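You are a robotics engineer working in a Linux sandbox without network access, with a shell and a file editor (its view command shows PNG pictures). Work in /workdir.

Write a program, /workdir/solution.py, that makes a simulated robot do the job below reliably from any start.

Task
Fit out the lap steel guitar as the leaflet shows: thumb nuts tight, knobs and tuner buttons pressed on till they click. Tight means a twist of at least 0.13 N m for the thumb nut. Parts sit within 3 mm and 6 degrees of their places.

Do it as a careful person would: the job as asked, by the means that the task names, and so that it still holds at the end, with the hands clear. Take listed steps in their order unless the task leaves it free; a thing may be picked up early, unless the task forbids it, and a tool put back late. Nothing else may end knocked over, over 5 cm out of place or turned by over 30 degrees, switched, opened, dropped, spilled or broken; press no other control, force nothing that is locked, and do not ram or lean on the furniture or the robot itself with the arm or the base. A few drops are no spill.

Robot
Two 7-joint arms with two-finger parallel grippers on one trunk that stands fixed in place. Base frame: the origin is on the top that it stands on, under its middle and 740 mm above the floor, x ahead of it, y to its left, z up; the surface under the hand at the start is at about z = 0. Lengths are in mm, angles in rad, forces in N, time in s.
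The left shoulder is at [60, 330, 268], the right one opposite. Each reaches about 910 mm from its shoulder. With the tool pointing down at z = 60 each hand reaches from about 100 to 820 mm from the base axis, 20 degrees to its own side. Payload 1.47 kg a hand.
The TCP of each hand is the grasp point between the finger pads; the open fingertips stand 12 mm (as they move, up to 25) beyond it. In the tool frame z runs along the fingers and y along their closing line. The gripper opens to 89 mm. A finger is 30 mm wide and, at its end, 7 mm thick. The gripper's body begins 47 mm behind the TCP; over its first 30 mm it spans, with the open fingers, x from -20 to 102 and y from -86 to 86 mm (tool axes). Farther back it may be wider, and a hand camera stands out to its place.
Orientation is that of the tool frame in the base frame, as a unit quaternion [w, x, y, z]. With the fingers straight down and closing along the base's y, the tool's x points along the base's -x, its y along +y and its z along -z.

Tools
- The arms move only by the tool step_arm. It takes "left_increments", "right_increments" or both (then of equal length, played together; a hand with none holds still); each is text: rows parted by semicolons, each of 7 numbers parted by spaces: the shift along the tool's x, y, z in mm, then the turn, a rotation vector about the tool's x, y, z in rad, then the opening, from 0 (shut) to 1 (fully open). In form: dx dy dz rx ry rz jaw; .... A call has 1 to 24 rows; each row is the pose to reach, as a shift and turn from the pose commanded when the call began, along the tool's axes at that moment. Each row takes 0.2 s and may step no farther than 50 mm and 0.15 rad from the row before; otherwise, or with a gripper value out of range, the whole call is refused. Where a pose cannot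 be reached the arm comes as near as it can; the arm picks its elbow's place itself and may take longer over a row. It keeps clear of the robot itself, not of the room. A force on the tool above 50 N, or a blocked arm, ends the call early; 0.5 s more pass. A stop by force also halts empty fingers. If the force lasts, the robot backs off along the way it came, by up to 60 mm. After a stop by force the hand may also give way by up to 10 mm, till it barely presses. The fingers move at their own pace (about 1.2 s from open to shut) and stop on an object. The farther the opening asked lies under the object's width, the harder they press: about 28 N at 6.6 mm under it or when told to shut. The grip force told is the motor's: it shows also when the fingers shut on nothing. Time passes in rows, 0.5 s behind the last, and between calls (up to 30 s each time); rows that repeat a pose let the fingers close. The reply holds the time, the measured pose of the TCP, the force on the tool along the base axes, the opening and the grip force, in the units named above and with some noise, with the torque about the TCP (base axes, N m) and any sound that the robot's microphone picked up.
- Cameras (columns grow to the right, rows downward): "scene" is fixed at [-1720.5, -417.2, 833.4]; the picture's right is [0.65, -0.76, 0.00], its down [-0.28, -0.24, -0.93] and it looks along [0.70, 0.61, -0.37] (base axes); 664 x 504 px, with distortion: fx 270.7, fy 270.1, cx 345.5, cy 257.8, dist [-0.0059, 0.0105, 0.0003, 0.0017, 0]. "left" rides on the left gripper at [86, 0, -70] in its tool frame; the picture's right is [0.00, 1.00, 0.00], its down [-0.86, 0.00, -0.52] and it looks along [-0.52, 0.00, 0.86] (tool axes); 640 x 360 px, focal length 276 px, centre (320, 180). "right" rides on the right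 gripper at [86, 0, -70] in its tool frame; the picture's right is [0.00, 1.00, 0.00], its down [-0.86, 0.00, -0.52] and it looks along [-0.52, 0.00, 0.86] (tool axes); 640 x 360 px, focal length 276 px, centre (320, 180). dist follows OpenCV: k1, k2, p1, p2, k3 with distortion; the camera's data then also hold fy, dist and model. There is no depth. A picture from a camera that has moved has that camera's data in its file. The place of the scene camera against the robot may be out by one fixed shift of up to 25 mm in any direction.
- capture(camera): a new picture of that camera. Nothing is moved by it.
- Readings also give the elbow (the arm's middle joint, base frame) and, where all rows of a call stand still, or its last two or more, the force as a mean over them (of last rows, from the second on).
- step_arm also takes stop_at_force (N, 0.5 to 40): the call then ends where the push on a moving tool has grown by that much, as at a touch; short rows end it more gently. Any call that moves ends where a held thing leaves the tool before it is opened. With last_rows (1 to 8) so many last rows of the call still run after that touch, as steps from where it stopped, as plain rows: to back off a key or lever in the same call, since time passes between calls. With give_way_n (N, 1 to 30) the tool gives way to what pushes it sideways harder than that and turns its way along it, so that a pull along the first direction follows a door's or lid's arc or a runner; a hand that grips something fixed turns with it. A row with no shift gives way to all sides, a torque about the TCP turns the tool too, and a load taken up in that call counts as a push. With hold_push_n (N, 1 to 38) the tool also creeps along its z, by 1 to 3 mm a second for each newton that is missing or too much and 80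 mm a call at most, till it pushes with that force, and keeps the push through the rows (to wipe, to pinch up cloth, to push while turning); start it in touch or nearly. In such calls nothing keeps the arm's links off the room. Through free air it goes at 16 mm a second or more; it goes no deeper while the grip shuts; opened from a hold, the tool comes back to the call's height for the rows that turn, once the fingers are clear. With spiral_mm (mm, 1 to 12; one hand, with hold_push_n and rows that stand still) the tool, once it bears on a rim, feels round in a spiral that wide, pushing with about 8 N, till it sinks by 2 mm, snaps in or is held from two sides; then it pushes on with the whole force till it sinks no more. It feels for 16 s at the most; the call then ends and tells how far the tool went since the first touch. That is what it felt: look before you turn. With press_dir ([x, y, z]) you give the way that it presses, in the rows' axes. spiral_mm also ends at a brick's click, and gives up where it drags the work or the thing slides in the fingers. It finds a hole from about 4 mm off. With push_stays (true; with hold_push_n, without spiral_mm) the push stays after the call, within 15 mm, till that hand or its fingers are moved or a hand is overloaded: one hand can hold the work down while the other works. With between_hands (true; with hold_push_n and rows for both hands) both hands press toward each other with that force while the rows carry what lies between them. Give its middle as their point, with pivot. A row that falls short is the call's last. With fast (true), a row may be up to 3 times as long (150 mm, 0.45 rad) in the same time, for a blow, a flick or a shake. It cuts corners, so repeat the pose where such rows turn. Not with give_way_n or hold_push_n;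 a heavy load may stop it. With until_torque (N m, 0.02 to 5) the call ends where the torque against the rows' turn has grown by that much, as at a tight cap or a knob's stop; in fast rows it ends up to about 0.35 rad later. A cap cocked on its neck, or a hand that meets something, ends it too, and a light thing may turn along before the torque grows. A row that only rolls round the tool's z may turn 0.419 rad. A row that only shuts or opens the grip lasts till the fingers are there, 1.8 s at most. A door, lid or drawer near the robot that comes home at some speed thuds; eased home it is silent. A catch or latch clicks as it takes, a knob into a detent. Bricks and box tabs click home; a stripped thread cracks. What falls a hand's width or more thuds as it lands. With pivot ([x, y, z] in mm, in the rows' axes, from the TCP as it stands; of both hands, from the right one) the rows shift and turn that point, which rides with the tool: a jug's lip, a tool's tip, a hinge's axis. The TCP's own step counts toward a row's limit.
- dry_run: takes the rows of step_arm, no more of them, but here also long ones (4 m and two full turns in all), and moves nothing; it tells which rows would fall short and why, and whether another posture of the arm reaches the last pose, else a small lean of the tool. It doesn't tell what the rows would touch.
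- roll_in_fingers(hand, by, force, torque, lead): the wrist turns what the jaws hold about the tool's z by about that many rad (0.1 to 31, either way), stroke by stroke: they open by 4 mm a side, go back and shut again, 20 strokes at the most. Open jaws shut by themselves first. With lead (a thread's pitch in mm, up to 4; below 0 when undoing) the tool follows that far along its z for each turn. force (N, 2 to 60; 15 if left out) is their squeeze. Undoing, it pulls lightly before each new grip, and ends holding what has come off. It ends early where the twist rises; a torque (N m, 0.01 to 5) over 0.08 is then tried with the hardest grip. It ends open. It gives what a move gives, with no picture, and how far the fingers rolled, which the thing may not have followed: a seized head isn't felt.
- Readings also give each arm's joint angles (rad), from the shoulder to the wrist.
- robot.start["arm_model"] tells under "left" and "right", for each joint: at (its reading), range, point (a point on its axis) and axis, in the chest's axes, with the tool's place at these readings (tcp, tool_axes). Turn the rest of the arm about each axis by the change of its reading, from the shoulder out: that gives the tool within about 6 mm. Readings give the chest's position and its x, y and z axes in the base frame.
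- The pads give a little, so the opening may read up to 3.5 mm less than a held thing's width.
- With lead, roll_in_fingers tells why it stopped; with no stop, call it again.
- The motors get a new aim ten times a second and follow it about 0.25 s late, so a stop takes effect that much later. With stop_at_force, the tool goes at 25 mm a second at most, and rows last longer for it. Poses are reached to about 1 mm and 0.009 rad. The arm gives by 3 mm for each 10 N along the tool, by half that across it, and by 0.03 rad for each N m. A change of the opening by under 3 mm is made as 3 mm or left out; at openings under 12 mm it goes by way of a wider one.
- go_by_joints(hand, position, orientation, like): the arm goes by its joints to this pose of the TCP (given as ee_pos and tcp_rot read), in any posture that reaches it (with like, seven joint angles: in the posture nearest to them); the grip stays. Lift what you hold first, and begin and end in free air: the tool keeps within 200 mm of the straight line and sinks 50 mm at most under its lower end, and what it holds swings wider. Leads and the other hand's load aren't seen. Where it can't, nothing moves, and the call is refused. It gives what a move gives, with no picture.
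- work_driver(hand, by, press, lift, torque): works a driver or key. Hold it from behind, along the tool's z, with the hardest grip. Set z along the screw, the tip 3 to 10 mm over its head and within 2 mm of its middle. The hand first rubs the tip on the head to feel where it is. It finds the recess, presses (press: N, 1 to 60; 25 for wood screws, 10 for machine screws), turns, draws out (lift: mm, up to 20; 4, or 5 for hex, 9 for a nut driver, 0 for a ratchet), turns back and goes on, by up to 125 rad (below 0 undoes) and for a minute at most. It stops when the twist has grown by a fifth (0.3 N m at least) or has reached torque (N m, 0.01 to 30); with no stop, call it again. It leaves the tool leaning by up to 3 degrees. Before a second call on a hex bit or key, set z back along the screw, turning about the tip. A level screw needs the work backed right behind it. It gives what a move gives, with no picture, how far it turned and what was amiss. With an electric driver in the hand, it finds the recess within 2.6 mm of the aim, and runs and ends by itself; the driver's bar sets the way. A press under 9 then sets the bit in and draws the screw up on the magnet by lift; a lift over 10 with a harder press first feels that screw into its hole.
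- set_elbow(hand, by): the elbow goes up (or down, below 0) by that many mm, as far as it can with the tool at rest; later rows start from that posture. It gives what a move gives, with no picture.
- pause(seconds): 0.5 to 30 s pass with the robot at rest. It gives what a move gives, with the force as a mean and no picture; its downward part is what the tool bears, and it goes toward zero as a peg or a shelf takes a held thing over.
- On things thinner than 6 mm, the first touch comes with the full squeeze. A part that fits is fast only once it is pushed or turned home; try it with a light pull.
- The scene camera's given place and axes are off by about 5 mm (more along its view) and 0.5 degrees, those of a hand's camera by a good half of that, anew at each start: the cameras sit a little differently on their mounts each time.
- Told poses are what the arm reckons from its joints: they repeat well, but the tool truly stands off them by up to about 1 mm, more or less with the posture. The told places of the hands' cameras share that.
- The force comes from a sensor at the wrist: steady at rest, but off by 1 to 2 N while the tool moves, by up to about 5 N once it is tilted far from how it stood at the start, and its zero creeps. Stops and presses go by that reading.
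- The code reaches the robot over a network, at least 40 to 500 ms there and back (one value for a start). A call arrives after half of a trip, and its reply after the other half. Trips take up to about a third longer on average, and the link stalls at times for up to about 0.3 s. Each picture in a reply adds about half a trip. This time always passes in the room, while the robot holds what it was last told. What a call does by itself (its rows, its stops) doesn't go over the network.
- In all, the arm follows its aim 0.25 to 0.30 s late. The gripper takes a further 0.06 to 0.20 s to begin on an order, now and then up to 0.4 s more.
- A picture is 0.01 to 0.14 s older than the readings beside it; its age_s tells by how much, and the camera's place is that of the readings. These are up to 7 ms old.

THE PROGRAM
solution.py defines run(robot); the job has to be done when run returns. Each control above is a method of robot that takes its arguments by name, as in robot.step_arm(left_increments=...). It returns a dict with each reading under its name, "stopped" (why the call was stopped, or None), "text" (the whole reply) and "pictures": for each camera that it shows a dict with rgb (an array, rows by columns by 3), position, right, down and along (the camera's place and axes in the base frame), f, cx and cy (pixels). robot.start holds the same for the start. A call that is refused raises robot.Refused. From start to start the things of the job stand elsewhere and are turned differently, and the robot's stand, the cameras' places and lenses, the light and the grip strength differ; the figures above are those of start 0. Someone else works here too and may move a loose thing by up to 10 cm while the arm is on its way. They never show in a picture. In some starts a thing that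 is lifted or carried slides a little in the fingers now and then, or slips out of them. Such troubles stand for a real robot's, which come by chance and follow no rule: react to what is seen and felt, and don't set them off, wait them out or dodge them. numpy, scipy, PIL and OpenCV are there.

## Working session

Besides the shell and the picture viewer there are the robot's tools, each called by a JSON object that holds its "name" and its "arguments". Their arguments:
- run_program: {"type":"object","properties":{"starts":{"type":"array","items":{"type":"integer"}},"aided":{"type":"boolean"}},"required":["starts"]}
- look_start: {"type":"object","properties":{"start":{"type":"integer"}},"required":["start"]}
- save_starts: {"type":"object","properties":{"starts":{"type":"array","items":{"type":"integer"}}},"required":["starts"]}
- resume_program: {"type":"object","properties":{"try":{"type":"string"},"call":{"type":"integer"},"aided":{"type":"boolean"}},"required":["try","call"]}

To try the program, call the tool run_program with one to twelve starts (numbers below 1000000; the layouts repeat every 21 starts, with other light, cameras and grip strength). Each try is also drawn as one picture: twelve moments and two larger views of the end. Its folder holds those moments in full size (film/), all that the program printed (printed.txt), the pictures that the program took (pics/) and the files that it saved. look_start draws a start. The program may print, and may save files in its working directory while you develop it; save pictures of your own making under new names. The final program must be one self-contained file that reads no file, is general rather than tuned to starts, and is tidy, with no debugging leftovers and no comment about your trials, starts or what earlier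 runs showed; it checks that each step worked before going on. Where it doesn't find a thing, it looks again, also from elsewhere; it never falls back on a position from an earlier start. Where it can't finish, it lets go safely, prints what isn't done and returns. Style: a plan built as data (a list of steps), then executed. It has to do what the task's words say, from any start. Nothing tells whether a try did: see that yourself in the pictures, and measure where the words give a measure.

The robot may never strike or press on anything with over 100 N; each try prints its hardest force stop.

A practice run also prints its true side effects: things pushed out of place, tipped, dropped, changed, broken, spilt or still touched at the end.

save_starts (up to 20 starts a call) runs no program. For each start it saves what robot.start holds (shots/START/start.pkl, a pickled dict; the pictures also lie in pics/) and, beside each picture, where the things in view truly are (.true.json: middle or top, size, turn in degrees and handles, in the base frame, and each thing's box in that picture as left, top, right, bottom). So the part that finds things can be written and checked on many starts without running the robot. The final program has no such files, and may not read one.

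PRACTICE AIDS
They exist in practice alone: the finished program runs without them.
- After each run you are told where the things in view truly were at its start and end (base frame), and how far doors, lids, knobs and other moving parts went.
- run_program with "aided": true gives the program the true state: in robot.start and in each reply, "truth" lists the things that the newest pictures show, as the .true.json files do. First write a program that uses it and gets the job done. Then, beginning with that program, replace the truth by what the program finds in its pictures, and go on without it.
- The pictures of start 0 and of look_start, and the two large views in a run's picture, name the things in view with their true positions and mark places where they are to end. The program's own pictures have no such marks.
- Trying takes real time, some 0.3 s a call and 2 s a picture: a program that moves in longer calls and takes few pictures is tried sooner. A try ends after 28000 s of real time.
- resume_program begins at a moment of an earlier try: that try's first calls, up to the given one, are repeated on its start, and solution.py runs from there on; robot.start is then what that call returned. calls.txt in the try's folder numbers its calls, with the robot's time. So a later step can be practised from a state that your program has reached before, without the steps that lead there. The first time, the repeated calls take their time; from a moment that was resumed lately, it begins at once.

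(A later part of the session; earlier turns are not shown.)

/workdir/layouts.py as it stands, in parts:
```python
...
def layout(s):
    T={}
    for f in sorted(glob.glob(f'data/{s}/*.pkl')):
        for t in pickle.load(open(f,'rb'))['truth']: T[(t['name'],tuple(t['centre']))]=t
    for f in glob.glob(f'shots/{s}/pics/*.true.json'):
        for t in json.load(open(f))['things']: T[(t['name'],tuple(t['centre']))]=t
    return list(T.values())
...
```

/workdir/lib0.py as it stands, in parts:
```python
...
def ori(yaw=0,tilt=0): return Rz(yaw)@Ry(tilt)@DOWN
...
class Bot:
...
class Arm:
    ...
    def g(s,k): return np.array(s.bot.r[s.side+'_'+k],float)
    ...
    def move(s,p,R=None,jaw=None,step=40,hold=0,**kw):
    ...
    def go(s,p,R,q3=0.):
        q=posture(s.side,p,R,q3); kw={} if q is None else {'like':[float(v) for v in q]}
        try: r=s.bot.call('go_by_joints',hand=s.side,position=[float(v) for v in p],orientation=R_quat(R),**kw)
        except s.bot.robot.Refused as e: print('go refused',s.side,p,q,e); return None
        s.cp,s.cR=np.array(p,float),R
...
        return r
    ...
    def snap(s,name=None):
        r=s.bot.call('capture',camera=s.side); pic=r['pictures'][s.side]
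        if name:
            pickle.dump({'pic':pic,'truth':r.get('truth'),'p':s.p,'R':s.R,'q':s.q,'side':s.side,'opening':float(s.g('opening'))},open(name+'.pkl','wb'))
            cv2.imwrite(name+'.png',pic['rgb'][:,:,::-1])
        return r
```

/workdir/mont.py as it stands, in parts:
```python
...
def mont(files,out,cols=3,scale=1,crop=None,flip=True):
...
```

View /workdir/v/a.png

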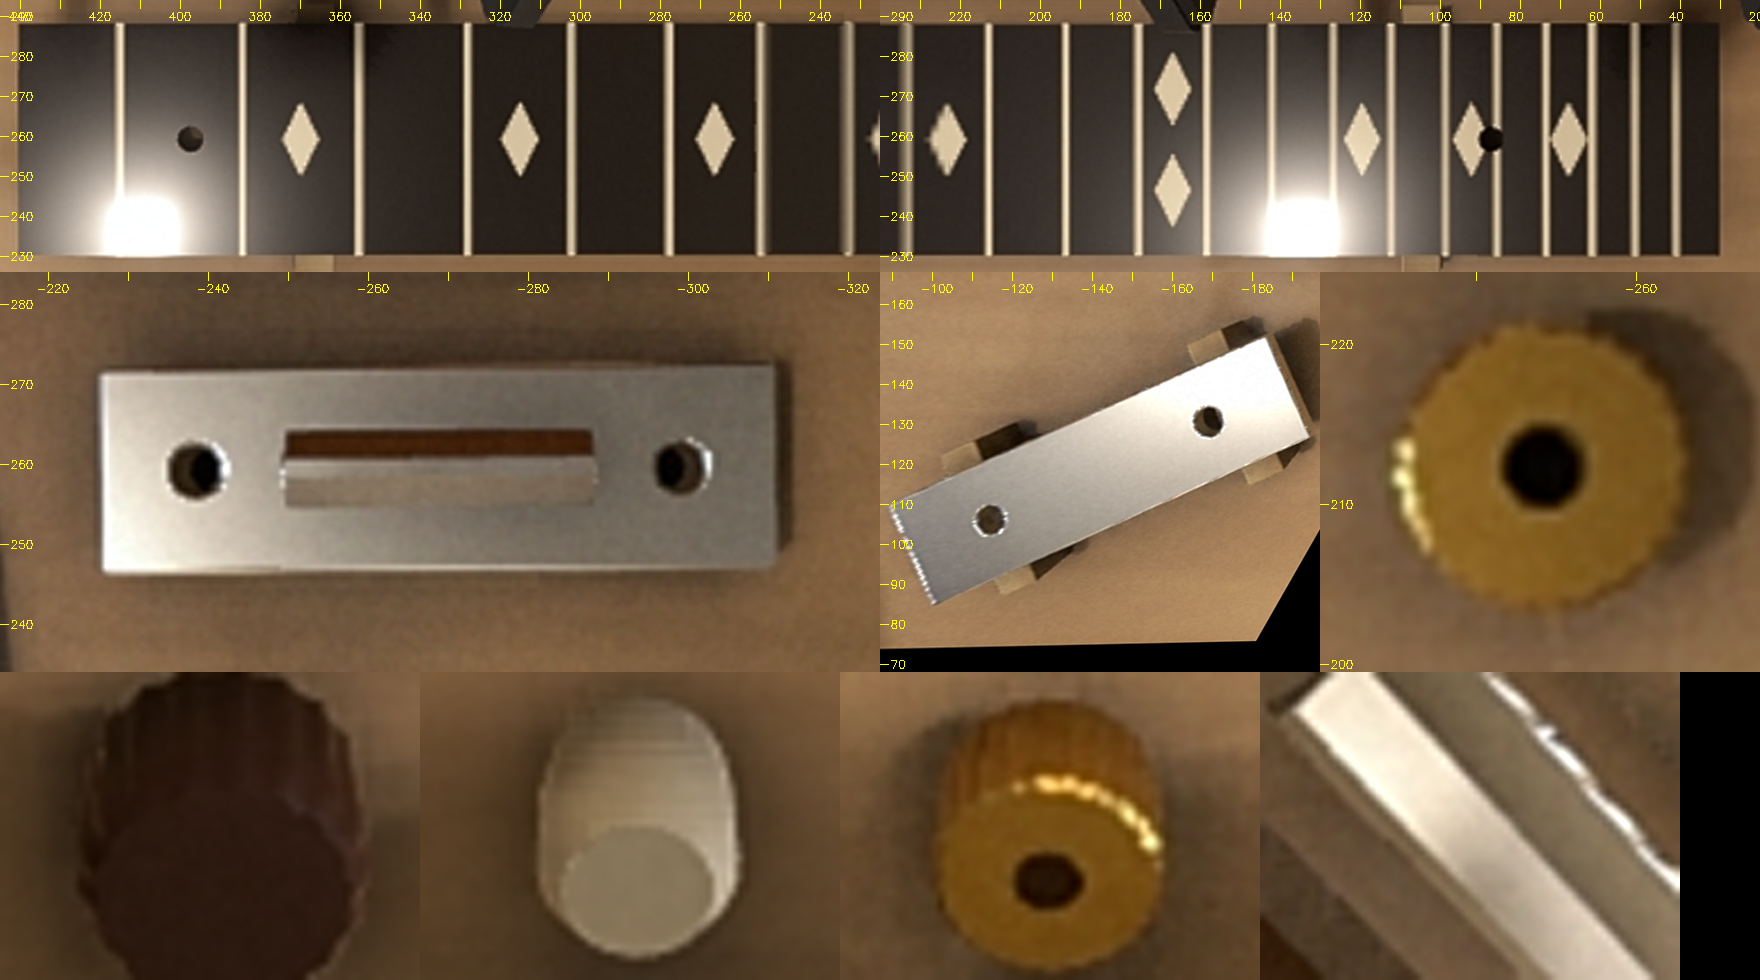

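```bash
cd /workdir; ls; cat lib0.py; cat body.py
```

```text
ba.py
body.py
data
edge0.py
geo1.npy
geo1.py
geo2.pkl
geo2.py
kin0.py
layouts.py
lib0.py
mont.py
pics
rect.py
runs
shots
solution.py
start0
t.py
v
import numpy as np, cv2, json, pickle, math, time
from scipy.spatial.transform import Rotation as Rot
np.set_printoptions(suppress=True,precision=2,linewidth=170)
def quat_R(q): return Rot.from_quat([q[1],q[2],q[3],q[0]]).as_matrix()
def R_quat(R):
    q=Rot.from_matrix(R).as_quat(); return [float(q[3]),float(q[0]),float(q[1]),float(q[2])]
DOWN=np.diag([-1.,1.,-1.])
def rot(i,a):
    c,s=math.cos(a),math.sin(a)
    return np.array([[[1,0,0],[0,c,-s],[0,s,c]],[[c,0,s],[0,1,0],[-s,0,c]],[[c,-s,0],[s,c,0],[0,0,1]]][i],float)
def Rz(a): return rot(2,math.radians(a))
def Ry(a): return rot(1,math.radians(a))
def Rx(a): return rot(0,math.radians(a))
def ori(yaw=0,tilt=0): return Rz(yaw)@Ry(tilt)@DOWN
def lean(az,ang): return Rot.from_rotvec(math.radians(ang)*np.array([-math.sin(math.radians(az)),math.cos(math.radians(az)),0])).as_matrix()
SGN={'left':-1,'right':1}
LINK=np.array([[0,0,0],[0,0,0],[0,0,293],[52.5,0,0],[-77.5,0,342.5],[0,0,0],[-76,0,97],[0,0,149.8]],float)
LO=np.array([-3.054,-2.024,-3.054,-0.052,-3.054,-1.658,-3.054]); HI=np.array([3.054,2.059,3.054,3.159,3.054,3.106,3.054])
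def fk(side,q):
    s=SGN[side]; p=np.array([60.,-330*s,268.]); R=np.eye(3); P=[];A=[];Rs=[]
    for i in range(7):
        p=p+R@LINK[i]; P.append(p)
        A.append(R[:,1] if i%2 else s*R[:,2]); R=R@(rot(1,q[i]) if i%2 else rot(2,s*q[i])); Rs.append(R)
    return p+R@LINK[7],R@np.diag([-1.,-1,1]),np.array(P),np.array(A),Rs
def ik(side,p,R,q0,fix=None,it=40):
    q=np.array(q0,float)
    for _ in range(it):
        t,T,P,A,_r=fk(side,q)
        e=np.r_[(p-t)/300,Rot.from_matrix(R@T.T).as_rotvec()]
        if np.abs(e).max()<1e-4: return q
        J=np.vstack([np.cross(A,t-P).T/300,A.T])
        if fix is not None: J[:,fix]=0
        d=J.T@np.linalg.solve(J@J.T+1e-3*np.eye(6),e); q+=d*min(1,0.5/np.abs(d).max())
    return None
def posture(side,p,R,q3=0.):
    s=SGN[side]; p=np.array(p,float); w=p-247*R[:,2]; az=math.atan2(w[1]+330*s,w[0]-60)
    q7=(s*(az-math.atan2(R[1,0],R[0,0]))+math.pi)%(2*math.pi)-math.pi
    q=ik(side,p,R,[s*az-q3*0.8,-0.2,q3,2.2,0,1.1,q7],fix=2)
    if q is None: return None
    q=(q+math.pi)%(2*math.pi)-math.pi
    return q if (q>LO).all() and (q<HI).all() else None
class Budget(Exception): pass
class Bot:
    def __init__(s,robot,calls=600,secs=900):
        s.robot=robot; s.r=robot.start; s.n=0; s.calls=calls; s.end=time.time()+secs
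    def call(s,name,**kw):
        s.n+=1
        if s.n>s.calls or time.time()>s.end: raise Budget()
        r=getattr(s.robot,name)(**kw)
        if 'left_ee_pos' in r: s.r=r
        return r
def short(r): return ' | '.join(l for l in r['text'].split('\n') if not l.split(':')[0].startswith(('left_','right_','chest','time')) and 'allow a turn' not in l and 'head pan' not in l)
class Arm:
    def __init__(s,bot,side):
        s.bot,s.side=bot,side; s.jaw=1.0; s.cp,s.cR=s.p,s.R
    def g(s,k): return np.array(s.bot.r[s.side+'_'+k],float)
    p=property(lambda s:s.g('ee_pos')); R=property(lambda s:quat_R(s.g('tcp_rot'))); q=property(lambda s:s.g('joint angles'))
    def text(s,poses):
        return ';'.join(' '.join('%.4f'%v for v in [*(s.cR.T@(np.array(p)-s.cp)),*Rot.from_matrix(s.cR.T@R).as_rotvec(),j]) for p,R,j in poses)
    def rows(s,poses,**kw):
        r=s.bot.call('step_arm',**{s.side+'_increments':s.text(poses)},**kw); s.jaw=poses[-1][2]
        if r['stopped'] or 'out of reach' in r['text'] or 'hold_push_n' in kw: s.cp,s.cR=s.p,s.R
        else: s.cp,s.cR=np.array(poses[-1][0],float),poses[-1][1]
        return r
    def move(s,p,R=None,jaw=None,step=40,hold=0,**kw):
        jaw=s.jaw if jaw is None else jaw; R=s.cR if R is None else R
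        d=np.array(p,float)-s.cp; w=Rot.from_matrix(s.cR.T@R).as_rotvec()
        n=max(1,math.ceil(max(np.linalg.norm(d)/step,np.linalg.norm(w)/0.14)))
        poses=[(s.cp+d*i/n,s.cR@Rot.from_rotvec(w*i/n).as_matrix(),jaw) for i in range(1,n+1)]
        poses+=poses[-1:]*hold
        for i in range(0,len(poses),24):
            r=s.rows(poses[i:i+24],**kw)
            if r['stopped'] or 'out of reach' in r['text']: print('move:',r['stopped'],short(r)); break
        return r
    def go(s,p,R,q3=0.):
        q=posture(s.side,p,R,q3); kw={} if q is None else {'like':[float(v) for v in q]}
        try: r=s.bot.call('go_by_joints',hand=s.side,position=[float(v) for v in p],orientation=R_quat(R),**kw)
        except s.bot.robot.Refused as e: print('go refused',s.side,p,q,e); return None
        s.cp,s.cR=np.array(p,float),R
        if q is None or np.abs(q-s.q).max()>0.15 or short(r): print('go',s.side,np.array(p),q,s.q,short(r))
        return r
    def dry(s,poses):
        return s.bot.call('dry_run',**{s.side+'_increments':s.text(poses)})['text']
    def snap(s,name=None):
        r=s.bot.call('capture',camera=s.side); pic=r['pictures'][s.side]
        if name:
            pickle.dump({'pic':pic,'truth':r.get('truth'),'p':s.p,'R':s.R,'q':s.q,'side':s.side,'opening':float(s.g('opening'))},open(name+'.pkl','wb'))
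            cv2.imwrite(name+'.png',pic['rgb'][:,:,::-1])
        return r
def run(robot):
    B=Bot(robot,120,400); L=Arm(B,'left'); R=Arm(B,'right')
    R.go([250,-560,260],ori(130))
    T={}
    def snap(a,n):
        r=a.snap(n)
        for t in r['truth']: T[t['name']]=t
    for i,(y,yaw) in enumerate([(480,190),(200,180),(0,180)]):
        L.go([300,y,260],ori(yaw,15)); snap(L,'topL%d'%i)
    b=np.array(T['fretboard']['centre'])+[112,-180,0]
    for i,yaw in enumerate([180,110,250]):
        L.go([b[0],b[1]+325,125],ori(yaw)); snap(L,'calL%d'%i)
    L.go([300,400,260],ori(190)); L.go([250,560,260],ori(230))
    for i,(y,yaw) in enumerate([(-500,170),(-200,180),(-20,180)]):
        R.go([300,y,260],ori(yaw,15)); snap(R,'topR%d'%i)
    for i,yaw in enumerate([180,110,250]):
        R.go([b[0]+15,b[1]-290,125],ori(yaw)); snap(R,'calR%d'%i)
```

```bash
cd /workdir; cat edge0.py; cat ba.py; cat mont.py rect.py layouts.py
```

```text
import numpy as np,cv2,pickle,math
from scipy.spatial.transform import Rotation as Rot
from lib0 import rot,quat_R
UP=np.array([0,0,1.])
# edge rows: point(3) tangent(3) normalA(3) normalB(3) silhouette-only(1)
def line(a,b,na=UP,nb=UP,sil=0,n=None,gap=2.0):
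    a,b=np.array(a,float),np.array(b,float); L=np.linalg.norm(b-a); n=n or max(1,round(L/gap))
    t=(np.arange(n)+.5)/n
    return np.hstack([a+t[:,None]*(b-a),np.tile(np.r_[(b-a)/L,na,nb,sil],(n,1))])
def frame(x,y,z,sx,sy,n=(None,None),side=0):
    E=[]
    for s in(-1,1):
        E.append(line([x-sx/2*.9,y+s*sy/2,z],[x+sx/2*.9,y+s*sy/2,z],*([[0,s,0]]*2 if side else [UP,UP]),n=n[0]))
        E.append(line([x+s*sx/2,y-sy/2*.9,z],[x+s*sx/2,y+sy/2*.9,z],*([[s,0,0]]*2 if side else [UP,UP]),n=n[1]))
    return np.vstack(E)
def ring(x,y,z,r,n=12,side=0):
    a=(np.arange(n)+.5)*2*np.pi/n; c,s,o=np.cos(a),np.sin(a),np.zeros(n)
    N=np.stack([c,s,o],1) if side else np.tile(UP,(n,1))
    return np.hstack([np.stack([x+r*c,y+r*s,o+z,-s,c,o],1),N,N,o[:,None]])
def barrel(x,y,z0,z1,r,m=3,n=32):
    E=[]
    for k in range(n):
        a=2*np.pi*k/n; f=lambda b:[np.cos(b),np.sin(b),0]
        E.append(line([x+r*np.cos(a),y+r*np.sin(a),z0],[x+r*np.cos(a),y+r*np.sin(a),z1],f(a-np.pi/n),f(a+np.pi/n),1,n=m))
    return np.vstack(E)
class V:
    def __init__(s,f):
        d=pickle.load(open(f,'rb')); p=d['pic']; s.name=f; s.d=d; s.rgb=p['rgb']; s.C=np.array(p['position']); s.f=p['f']
        s.R=Rot.from_matrix(np.array([p['right'],p['down'],p['along']]).T).as_matrix(); s.side=d.get('side') or ('left' if 'L' in f.split('/')[-1] else 'right')
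        s.im=cv2.GaussianBlur(np.sqrt(s.rgb.astype('f4')+6),(0,0),0.6)
        m=np.zeros((360,640),'u1')
        for sg in(1,-1): cv2.fillPoly(m,[np.int32([(320+sg*a,b) for a,b in[(100,222),(160,222),(290,360),(130,360),(85,290)]])],1)
        s.mask=m
    def cam(s,mount): return s.C+s.R@mount[:3], s.R@Rot.from_rotvec(mount[3:6]).as_matrix()
def proj(P,C,R,f,k=0):
    D=(P-C)@R; n=D[:,:2]/np.maximum(D[:,2:],1); return n*(1+k*(n**2).sum(1,keepdims=True))*f+[319.5,179.5]
def match(v,E,C,R,f,rng,k=0):
    d=C-E[:,:3]; a=(E[:,6:9]*d).sum(1)>0; b=(E[:,9:12]*d).sum(1)>0
    u=proj(E[:,:3],C,R,f,k); t=proj(E[:,:3]+.1*E[:,3:6],C,R,f,k)-u; tl=np.linalg.norm(t,axis=1); t/=tl[:,None]+1e-9
    ok=np.where(E[:,12]>0,a!=b,a|b)&(u[:,0]>8)&(u[:,0]<631)&(u[:,1]>8)&(u[:,1]<351)&(tl>0.04)
    i=np.flatnonzero(ok); i=i[v.mask[u[i,1].astype(int),u[i,0].astype(int)]==0]
    if not len(i): return i,np.zeros((0,2)),np.zeros((0,2)),np.zeros(0)
    u,t=u[i],t[i]; n=np.stack([-t[:,1],t[:,0]],1); s=np.arange(-rng-1,rng+1.01,.25)
    pr=0
    for o in(-.7,0,.7):
        q=(u[:,None]+n[:,None]*s[None,:,None]+t[:,None]*o).astype('f4'); pr=pr+cv2.remap(v.im,q[...,0],q[...,1],cv2.INTER_CUBIC)/3
    g=np.linalg.norm(pr[:,6:]-pr[:,:-6],axis=2); s=s[3:-3]
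    pk=(g[:,1:-1]>=g[:,2:])&(g[:,1:-1]>g[:,:-2]); sc=np.where(pk,g[:,1:-1]*np.exp(-.5*(s[1:-1]/rng)**2),0); j=sc.argmax(1)+1; r=np.arange(len(j))
    den=2*g[r,j]-g[r,j-1]-g[r,j+1]; off=s[j]+.25*np.clip(.5*(g[r,j+1]-g[r,j-1])/np.maximum(den,1e-6),-1,1)
    w=np.where(sc.max(1)>0,g[r,j]**2/(g[r,j]**2+0.8**2),0)
    return i,n,u+n*off[:,None],w
def solve(views,world,cam,x,sig,rngs,x0=None,verbose=False):
    x=np.array(x,float); x0=x.copy() if x0 is None else x0; sig=np.array(sig,float)
    for rng in rngs:
        E=world(x); M=[match(v,E,*cam(v,x)[:3],rng,*cam(v,x)[3:]) for v in views]
        def res(x):
            P=world(x)[:,:3]
            return np.concatenate([((proj(P[i],*cam(v,x))-q)*n).sum(1) for v,(i,n,q,w) in zip(views,M)])
        w=np.concatenate([m[3] for m in M]); r=res(x); J=np.zeros((len(r),len(x)))
        for k in range(len(x)):
            h=min(sig[k],1)*1e-3; y=x.copy(); y[k]+=h; J[:,k]=(res(y)-r)/h
        d=np.zeros(len(x))
        for _ in range(5):
            e=r+J@d; W=w/(1+(e/(0.2*rng+.1))**2)/0.5**2
            H=J.T@(W[:,None]*J)+np.diag(sig**-2); d=-np.linalg.solve(H,J.T@(W*r)+(x-x0)/sig**2)
        x+=d; e=r+J@d
    if verbose: print('n',len(e),'median px',np.median(np.abs(e[w>.5])).round(3),'inl',((np.abs(e)<.7)*w).mean().round(2))
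    return x
def draw(v,E,C,R,f,k=0,S=3):
    i,n,q,w=match(v,E,C,R,f,2,k); im=cv2.resize(v.rgb[:,:,::-1],None,fx=S,fy=S,interpolation=cv2.INTER_CUBIC)
    for u in proj(E[i,:3],C,R,f,k): cv2.circle(im,tuple(np.int32((u+.5)*S)),1,(0,255,0),-1)
    return im
from edge0 import *
import glob,json
np.set_printoptions(suppress=True,precision=2,linewidth=170)
def field(v):
    gx,gy=[cv2.Sobel(v.im,-1,*o)/8 for o in((1,0),(0,1))]
    a,b,c=(gx*gx).sum(2),(gy*gy).sum(2),(gx*gy).sum(2); d=a+b+0.35**2
    return (a-b)/d*(1-v.mask),2*c/d*(1-v.mask)
def coarse(v,E,span=5):
    A,B=field(v); C,R=v.cam(v.m); i,n,q,w=match(v,E,C,R,v.f,2)
    if len(i)<20: return
    c2,s2=n[:,0]**2-n[:,1]**2,2*n[:,0]*n[:,1]; best=(-9,None)
    for dz in np.arange(-6,6.1,1.5):
        u=proj(E[i,:3],C+R[:,2]*dz,R,v.f); z=((E[i,:3]-C)@R)[:,2]
        g=np.arange(-span,span+.1,.5); D=np.stack(np.meshgrid(g,g),-1).reshape(-1,2)
        U=np.rint(u[None]-D[:,None]*v.f/z[None,:,None]).astype(int); x=U[...,0].clip(0,639); y=U[...,1].clip(0,359)
        s=(A[y,x]*c2+B[y,x]*s2).mean(1); k=s.argmax()
        if s[k]>best[0]: best=(s[k],np.r_[D[k],dz])
    v.m[:3]+=best[1]; v.sc=best[0]
def ba(views,model,G,rngs,gsig=2,vs=(0.6,0.003),fixed=(),mount0=None):
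    K=list(G); g=np.array([G[k] for k in K],float); g0=g.copy(); groups=sorted({v.grp for v in views}); ng=len(K)
    gs=np.array([1e-4 if k in fixed else gsig for k in K],float)
    Ms=np.array([3,3,5,.007,.007,.007]); Vs=np.array([vs[0]]*3+[vs[1]]*3); N=ng+6*len(groups)+6*len(views)
    mount={k:np.mean([v.m for v in views if v.grp==k],0) for k in groups}
    for rng in rngs:
        E=model(dict(zip(K,g))); dE=np.stack([(model(dict(zip(K,g+1e-3*np.eye(ng)[k])))[:,:3]-E[:,:3])/1e-3 for k in range(ng)],-1)
        H=np.zeros((N,N)); b=np.zeros(N); al=[]
        for iv,v in enumerate(views):
            Ev=E.copy(); Ev[:,:3]+=v.off; C,R=v.cam(v.m); i,n,q,w=match(v,Ev,C,R,v.f,rng); P=Ev[i,:3]
            f=lambda P,m:((proj(P,*v.cam(m),v.f)-q)*n).sum(1)
            r=f(P,v.m); Jp=np.stack([(f(P+1e-3*e,v.m)-r)/1e-3 for e in np.eye(3)],1); Jm=np.stack([(f(P,v.m+1e-5*e)-r)/1e-5 for e in np.eye(6)],1)
            J=np.hstack([np.einsum('ij,ijk->ik',Jp,dE[i]),Jm]); W=w/(1+(r/(0.25*rng+.1))**2)/.5**2; al.append(np.abs(r[w>.5]))
            iv6=ng+6*len(groups)+6*iv+np.arange(6); ig=ng+6*groups.index(v.grp)+np.arange(6); ix=np.r_[np.arange(ng),iv6]
            H[np.ix_(ix,ix)]+=J.T@(W[:,None]*J); b[ix]+=J.T@(W*r)
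            e=v.m-mount[v.grp]; H[iv6,iv6]+=Vs**-2; H[ig,ig]+=Vs**-2; H[iv6,ig]-=Vs**-2; H[ig,iv6]-=Vs**-2; b[iv6]+=e/Vs**2; b[ig]-=e/Vs**2
        for j,k in enumerate(groups):
            ig=ng+6*j+np.arange(6); H[ig,ig]+=Ms**-2; b[ig]+=mount[k]/Ms**2
        H[np.arange(ng),np.arange(ng)]+=gs**-2; b[:ng]+=(g-g0)/gs**2
        d=-np.linalg.solve(H,b); g+=d[:ng]
        for j,k in enumerate(groups): mount[k]=mount[k]+d[ng+6*j:ng+6*j+6]
        for iv,v in enumerate(views): v.m=v.m+d[ng+6*len(groups)+6*iv:][:6]
    print('median px',np.median(np.concatenate(al)).round(3),'view dev',np.std([v.m-mount[v.grp] for v in views],0)*[1,1,1,57.3,57.3,57.3])
    return {k:round(float(x),2) for k,x in zip(K,g)},mount
def bodyat(s):
    from layouts import layout
    return np.array([t for t in layout(s) if t['name']=='fretboard'][0]['centre'])+[112,-180,-15]
import cv2,numpy as np,sys
def mont(files,out,cols=3,scale=1,crop=None,flip=True):
    a=[]
    for f in files:
        im=cv2.imread(f)
        if crop: im=im[crop[1]:crop[3],crop[0]:crop[2]]
        if flip: im=np.ascontiguousarray(im[::-1,::-1])
        im=cv2.resize(im,None,fx=scale,fy=scale,interpolation=cv2.INTER_CUBIC)
        cv2.putText(im,f.split('/')[-1][:-4],(3,im.shape[0]-5),0,0.5,(0,255,255),1)
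        a.append(im)
    while len(a)%cols: a.append(np.zeros_like(a[0]))
    cv2.imwrite(out,np.vstack([np.hstack(a[i:i+cols]) for i in range(0,len(a),cols)]))
import pickle,numpy as np,cv2
def load(f):
    d=pickle.load(open(f,'rb')); return d
def rect(pic,c,z,hx,hy,s=6,grid=True):
    # image right = -y, up = +x
    ys=c[1]+hy-(np.arange(int(2*hy*s))+.5)/s; xs=c[0]+hx-(np.arange(int(2*hx*s))+.5)/s
    X,Y=np.meshgrid(xs,ys,indexing='ij'); D=np.stack([X,Y,X*0+z],-1)-pic['position']
    w=D@pic['along']; u=pic['cx']+pic['f']*(D@pic['right'])/w-.5; v=pic['cy']+pic['f']*(D@pic['down'])/w-.5
    im=cv2.remap(pic['rgb'][:,:,::-1].copy(),u.astype('f4'),v.astype('f4'),cv2.INTER_CUBIC)
    if grid:
        for y in range(int(np.ceil((c[1]-hy)/10))*10,int(c[1]+hy),10):
            px=int((c[1]+hy-y)*s); cv2.line(im,(px,0),(px,8),(0,255,255),1)
            if y%20==0: cv2.putText(im,str(y),(px-12,20),0,.38,(0,255,255),1)
        for x in range(int(np.ceil((c[0]-hx)/10))*10,int(c[0]+hx),10):
            px=int((c[0]+hx-x)*s); cv2.line(im,(0,px),(8,px),(0,255,255),1); cv2.putText(im,str(x),(10,px+4),0,.38,(0,255,255),1)
    return im
import pickle,glob,numpy as np,json
def layout(s):
    T={}
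    for f in sorted(glob.glob(f'data/{s}/*.pkl')):
        for t in pickle.load(open(f,'rb'))['truth']: T[(t['name'],tuple(t['centre']))]=t
    for f in glob.glob(f'shots/{s}/pics/*.true.json'):
        for t in json.load(open(f))['things']: T[(t['name'],tuple(t['centre']))]=t
    return list(T.values())
if __name__=='__main__':
  for s in range(20):
    L=[t for t in layout(s) if t['name'] in('fretboard','bone nut bar','pickup','pickup surround','control plate','bridge','thumb nut','control knob','tuner button')]
    h=[]
    for t in L:
        x,y,_=t['centre']; d=min(np.hypot(x-60,y-330),np.hypot(x-60,y+330)); e=np.hypot(x,y)
        if d<135 or e<115: h.append('%s(%d,%d)%s%d'%(t['name'].split()[-1][:4],x,y,'B' if d<135 else 'P',d if d<135 else e))
    P=np.array([t['centre'][:2] for t in L if t['size'][0]==t['size'][1]]); D=np.linalg.norm(P[:,None]-P,axis=2)+999*np.eye(len(P))
    print(s,len(L),int(D.min()),' '.join(h))
```

View /workdir/start0/pics/000_scene.png

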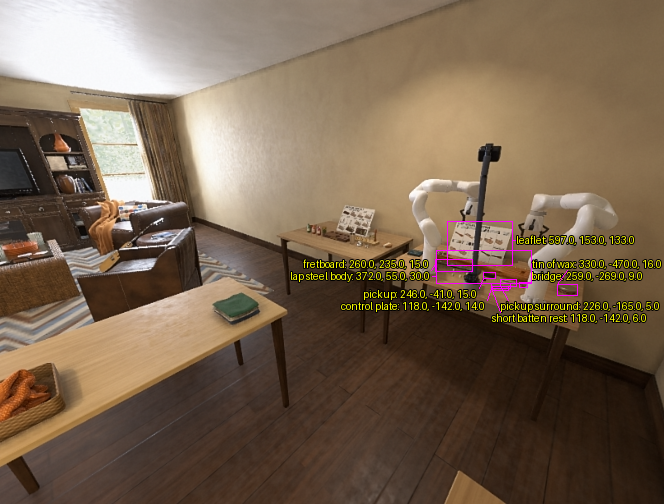

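```bash
cd /workdir; cat geo2.py; python -c "
from layouts import *
for t in layout(0): print(t)
" | cut -c1-260; python layouts.py; python -c "
from mont import *
mont(['data/0/topL0.png','data/0/topL1.png','data/0/topR1.png','data/0/topR0.png'],'v/a.png',2,1)"
```

```text
from ba import *
exec(open('geo1.py').read().split('K=list(G)')[0].split('linewidth=170)')[1])
G.update(hy=-364,hr=2,sy=-338,sx=30,sr=2.5,py=-273.5,pw=23,pl=71,kx=64.5,k1=-217.5,k2=-277.5,kr=2.8,ny=245.5,b0=271.5,b1=371.5,ty=321.5,tz=50,tr=2.4,kt=56,tip=1.8)
views=[]
for s in range(20):
    fs=sorted(glob.glob(f'data/{s}/cal*.pkl'))+(sorted(glob.glob('runs/004_start0/body*.pkl')) if s==0 else []); off=bodyat(s)
    for f in fs:
        v=V(f); v.off=off; v.grp=(s,v.side); v.m=np.zeros(6); v.sc=0; E=body(G); E[:,:3]+=off; coarse(v,E); views.append(v)
print(np.percentile([v.sc for v in views],[0,10,50,90]))
G,M=ba(views,body,G,[3,3,2,2,2,1.5,1.5,1.5,1.5,1.5,1.5,1.5]); print(G)
A=np.array(list(M.values()))*[1,1,1,57.3,57.3,57.3]; print(A.mean(0),A.std(0)); print(A[:6])
for v in views[:12]+views[-12:]: print(v.name[-22:],(v.m-M[v.grp])*[1,1,1,57.3,57.3,57.3])
pickle.dump((G,M,{v.name:v.m for v in views}),open('geo2.pkl','wb'))
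{'name': 'fretboard', 'centre': [260.0, 235.0, 15.0], 'size': [410.0, 58.0, 6.0], 'yaw': -90.0, 'tilt': 0, 'foot_top_z': [12.0, 18.0], 'box': [204, 0, 541, 32]}
{'name': 'bone nut bar', 'centre': [128.0, 49.0, 12.0], 'size': [8.0, 58.0, 23.0], 'yaw': 18.0, 'tilt': 0, 'foot_top_z': [0.0, 23.0]}
{'name': 'pickup', 'centre': [246.0, -41.0, 15.0], 'size': [22.0, 70.0, 29.0], 'yaw': -8.0, 'tilt': 0, 'foot_top_z': [0.0, 29.0], 'box': [134, 0, 179, 6]}
{'name': 'pickup surround', 'centre': [226.0, -165.0, 5.0], 'size': [42.0, 88.0, 9.0], 'yaw': 6.0, 'tilt': 0, 'foot_top_z': [0.0, 9.0]}
{'name': 'control plate', 'centre': [118.0, -142.0, 14.0], 'size': [104.0, 28.0, 4.0], 'yaw': -66.0, 'tilt': 0, 'foot_top_z': [12.0, 16.0]}
{'name': 'bridge', 'centre': [259.0, -269.0, 9.0], 'size': [26.0, 84.0, 17.0], 'yaw': 1.0, 'tilt': 0, 'foot_top_z': [0.0, 17.0], 'box': [0, 0, 13, 16]}
{'name': 'control knob', 'centre': [172.0, 26.0, 9.0], 'size': [23.0, 23.0, 18.0], 'yaw': -95.0, 'tilt': 0, 'foot_top_z': [0.0, 18.0]}
{'name': 'tuner button', 'centre': [137.0, 286.0, 10.0], 'size': [16.0, 16.0, 19.0], 'yaw': -89.0, 'tilt': 0, 'foot_top_z': [0.0, 19.0]}
{'name': 'tuner button', 'centre': [155.0, 349.0, 10.0], 'size': [16.0, 16.0, 19.0], 'yaw': -77.0, 'tilt': 0, 'foot_top_z': [0.0, 19.0]}
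{'name': 'tuner button', 'centre': [178.0, 85.0, 10.0], 'size': [16.0, 16.0, 19.0], 'yaw': -54.0, 'tilt': 0, 'foot_top_z': [0.0, 19.0]}
{'name': 'long batten rest', 'centre': [260.0, 235.0, 6.0], 'size': [270.0, 70.0, 12.0], 'yaw': -90.0, 'tilt': 0, 'foot_top_z': [0.0, 12.0], 'box': [265, 32, 473, 37]}
{'name': 'packet of strings', 'centre': [330.0, 570.0, 9.0], 'size': [110.0, 110.0, 18.0], 'yaw': -82.0, 'tilt': 0, 'foot_top_z': [0.0, 18.0]}
{'name': 'tin of wax', 'centre': [330.0, -470.0, 16.0], 'size': [90.0, 90.0, 32.0], 'yaw': -90.0, 'tilt': 0, 'foot_top_z': [0.0, 32.0]}
{'name': 'leaflet', 'centre': [597.0, 153.0, 133.0], 'size': [420.0, 193.0, 265.0], 'yaw': -89.0, 'tilt': 0, 'foot_top_z': [0.0, 265.0], 'box': [166, 169, 456, 360]}
{'name': 'lap steel body', 'centre': [372.0, 55.0, 30.0], 'size': [760.0, 168.0, 60.0], 'yaw': -90.0, 'tilt': 0, 'foot_top_z': [0.0, 60.0], 'box': [0, 30, 521, 157]}
{'name': 'tuner button', 'centre': [193.0, 185.0, 10.0], 'size': [16.0, 16.0, 19.0], 'yaw': -96.0, 'tilt': 0, 'foot_top_z': [0.0, 19.0]}
{'name': 'thumb nut', 'centre': [212.0, -254.0, 7.0], 'size': [18.0, 18.0, 14.0], 'yaw': -86.0, 'tilt': 0, 'foot_top_z': [0.0, 14.0]}
{'name': 'thumb nut', 'centre': [213.0, -318.0, 7.0], 'size': [18.0, 18.0, 14.0], 'yaw': -128.0, 'tilt': 0, 'foot_top_z': [0.0, 14.0]}
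{'name': 'tuner button', 'centre': [96.0, 159.0, 10.0], 'size': [16.0, 16.0, 19.0], 'yaw': -121.0, 'tilt': 0, 'foot_top_z': [0.0, 19.0]}
{'name': 'tuner button', 'centre': [109.0, 109.0, 10.0], 'size': [16.0, 16.0, 19.0], 'yaw': -88.0, 'tilt': 0, 'foot_top_z': [0.0, 19.0]}
{'name': 'control knob', 'centre': [164.0, -33.0, 9.0], 'size': [23.0, 23.0, 18.0], 'yaw': -111.0, 'tilt': 0, 'foot_top_z': [0.0, 18.0]}
{'name': 'short batten rest', 'centre': [118.0, -142.0, 6.0], 'size': [80.0, 40.0, 12.0], 'yaw': -66.0, 'tilt': 0, 'foot_top_z': [0.0, 12.0]}
{'name': 'banded pack of coasters', 'centre': [340.0, 870.0, 12.0], 'size': [96.0, 96.0, 24.0], 'yaw': -90.0, 'tilt': 0, 'foot_top_z': [0.0, 24.0]}
0 16 51 butt(137,286)B88 butt(155,349)B96
1 16 42 butt(162,418)B134 butt(163,374)B112
2 16 49 butt(171,375)B119 butt(56,223)B107 nut(160,-320)B100
3 16 40 butt(127,446)B133 butt(65,94)P114 nut(49,-242)B88 knob(87,-29)P91 butt(38,229)B103 knob(87,11)P87 butt(96,259)B79
4 16 45 nut(155,-263)B116 butt(166,386)B119 butt(92,239)B96
5 16 53 butt(113,259)B88 butt(180,330)B120
6 16 48 butt(140,405)B109 butt(113,249)B96 butt(184,329)B124
7 16 34 bar(90,-3)P90 butt(69,225)B105 butt(35,217)B115 brid(184,-317)B124 nut(110,-232)B110 butt(46,88)P99
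8 16 45 nut(183,-337)B123
9 16 44 bar(92,52)P105 butt(28,232)B103 butt(134,235)B120 brid(189,-361)B132 nut(158,-285)B107 nut(12,-213)B126
10 16 53 butt(102,208)B129 butt(104,-44)P112 plat(169,-257)B131 nut(179,-359)B122 butt(90,38)P97
11 16 41 butt(114,259)B89 butt(54,227)B103
12 16 46 butt(144,244)B120 butt(108,-39)P114 plat(139,-250)B112 nut(188,-362)B131 butt(110,23)P112
13 16 59 nut(170,-329)B110
14 16 51 plat(112,-214)B127 butt(53,241)B89 nut(154,-351)B96 butt(86,17)P87
15 16 50 butt(159,372)B107 butt(85,34)P91 nut(125,-247)B105 nut(172,-305)B114 butt(139,225)B131
16 16 37 plat(108,-224)B116 nut(193,-348)B134 butt(68,227)B103 butt(109,33)P113 nut(139,-378)B92
17 16 54 nut(164,-375)B113 butt(175,297)B119 butt(104,221)B117 nut(144,-271)B102 butt(89,71)P113
18 16 46 bar(106,21)P108 plat(112,-214)B127 brid(188,-365)B132 knob(89,-41)P97 butt(30,247)B88 butt(54,97)P111
19 16 49 surr(188,-334)B128 plat(107,-218)B121 nut(106,-406)B88
```

View /workdir/v/a.png

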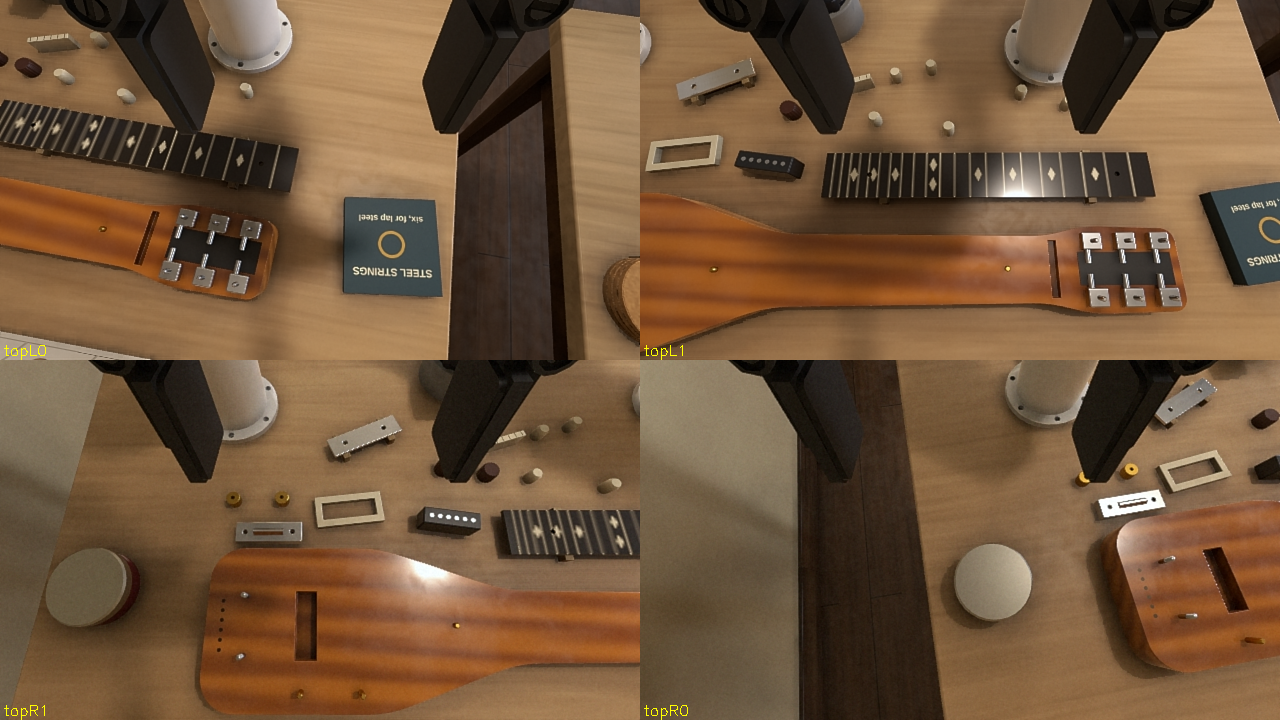

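```bash
cd /workdir; cat > body.py <<'EOF'
def tip(w):
    y=35.465-(88.9-w)/2; return 12+math.sqrt(55**2-y*y)-42.04
def rep(a,r,tag):
    print(tag,'t',r.get('time'),'p',a.p,'F',a.g('wrist_force'),'T',a.g('ft_torque'),'op',a.g('opening'),'g',a.g('grip_force'),'|',r['stopped'],'|',short(r))
def run(robot):
    B=Bot(robot,200,600); L=Arm(B,'left'); R=Arm(B,'right')
    R.go([250,-560,260],ori(130))
    L.go([300,200,260],ori(180,15))
    R.go([200,-440,100],ori(150))
    for w in (20,40,60,88.8):
        R.move([200,-440,tip(w)+8],jaw=w/88.8,hold=4)
        r=R.move([200,-440,tip(w)-8],step=1.5,stop_at_force=3); rep(R,r,'touch %d %.1f'%(w,tip(w)))
        R.move([200,-440,50])
    R.move([200,-440,200]); R.go([250,-560,260],ori(130))
    # fretboard
    L.go([260,235,120],ori(90)); L.snap('f0')
    L.move([260,235,13+tip(58)+25],jaw=76/88.8); r=L.move([260,235,13+tip(58)],hold=2); rep(L,r,'down'); L.snap('f1')
    r=L.move(L.cp,jaw=0); rep(L,r,'shut');
    r=L.move([260,235,100],hold=3); rep(L,r,'up'); L.snap('f2')
    r=L.move([372,87.5,100]); r=L.move([372,87.5,50+tip(58)],hold=2); rep(L,r,'over'); L.snap('f3')
    r=L.move([372,87.5,38+tip(58)],step=1,stop_at_force=3); rep(L,r,'touch')
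    r=L.move(L.cp,hold=3,hold_push_n=10,spiral_mm=4); rep(L,r,'spiral'); L.snap('f4')
    r=L.move(L.cp,jaw=76/88.8); rep(L,r,'open')
    L.move([372,87.5,160]); r=L.snap('f5'); print([t for t in r['truth'] if t['name']=='fretboard'])
EOF
cat lib0.py body.py > solution.py
```

```text
(no output)
```

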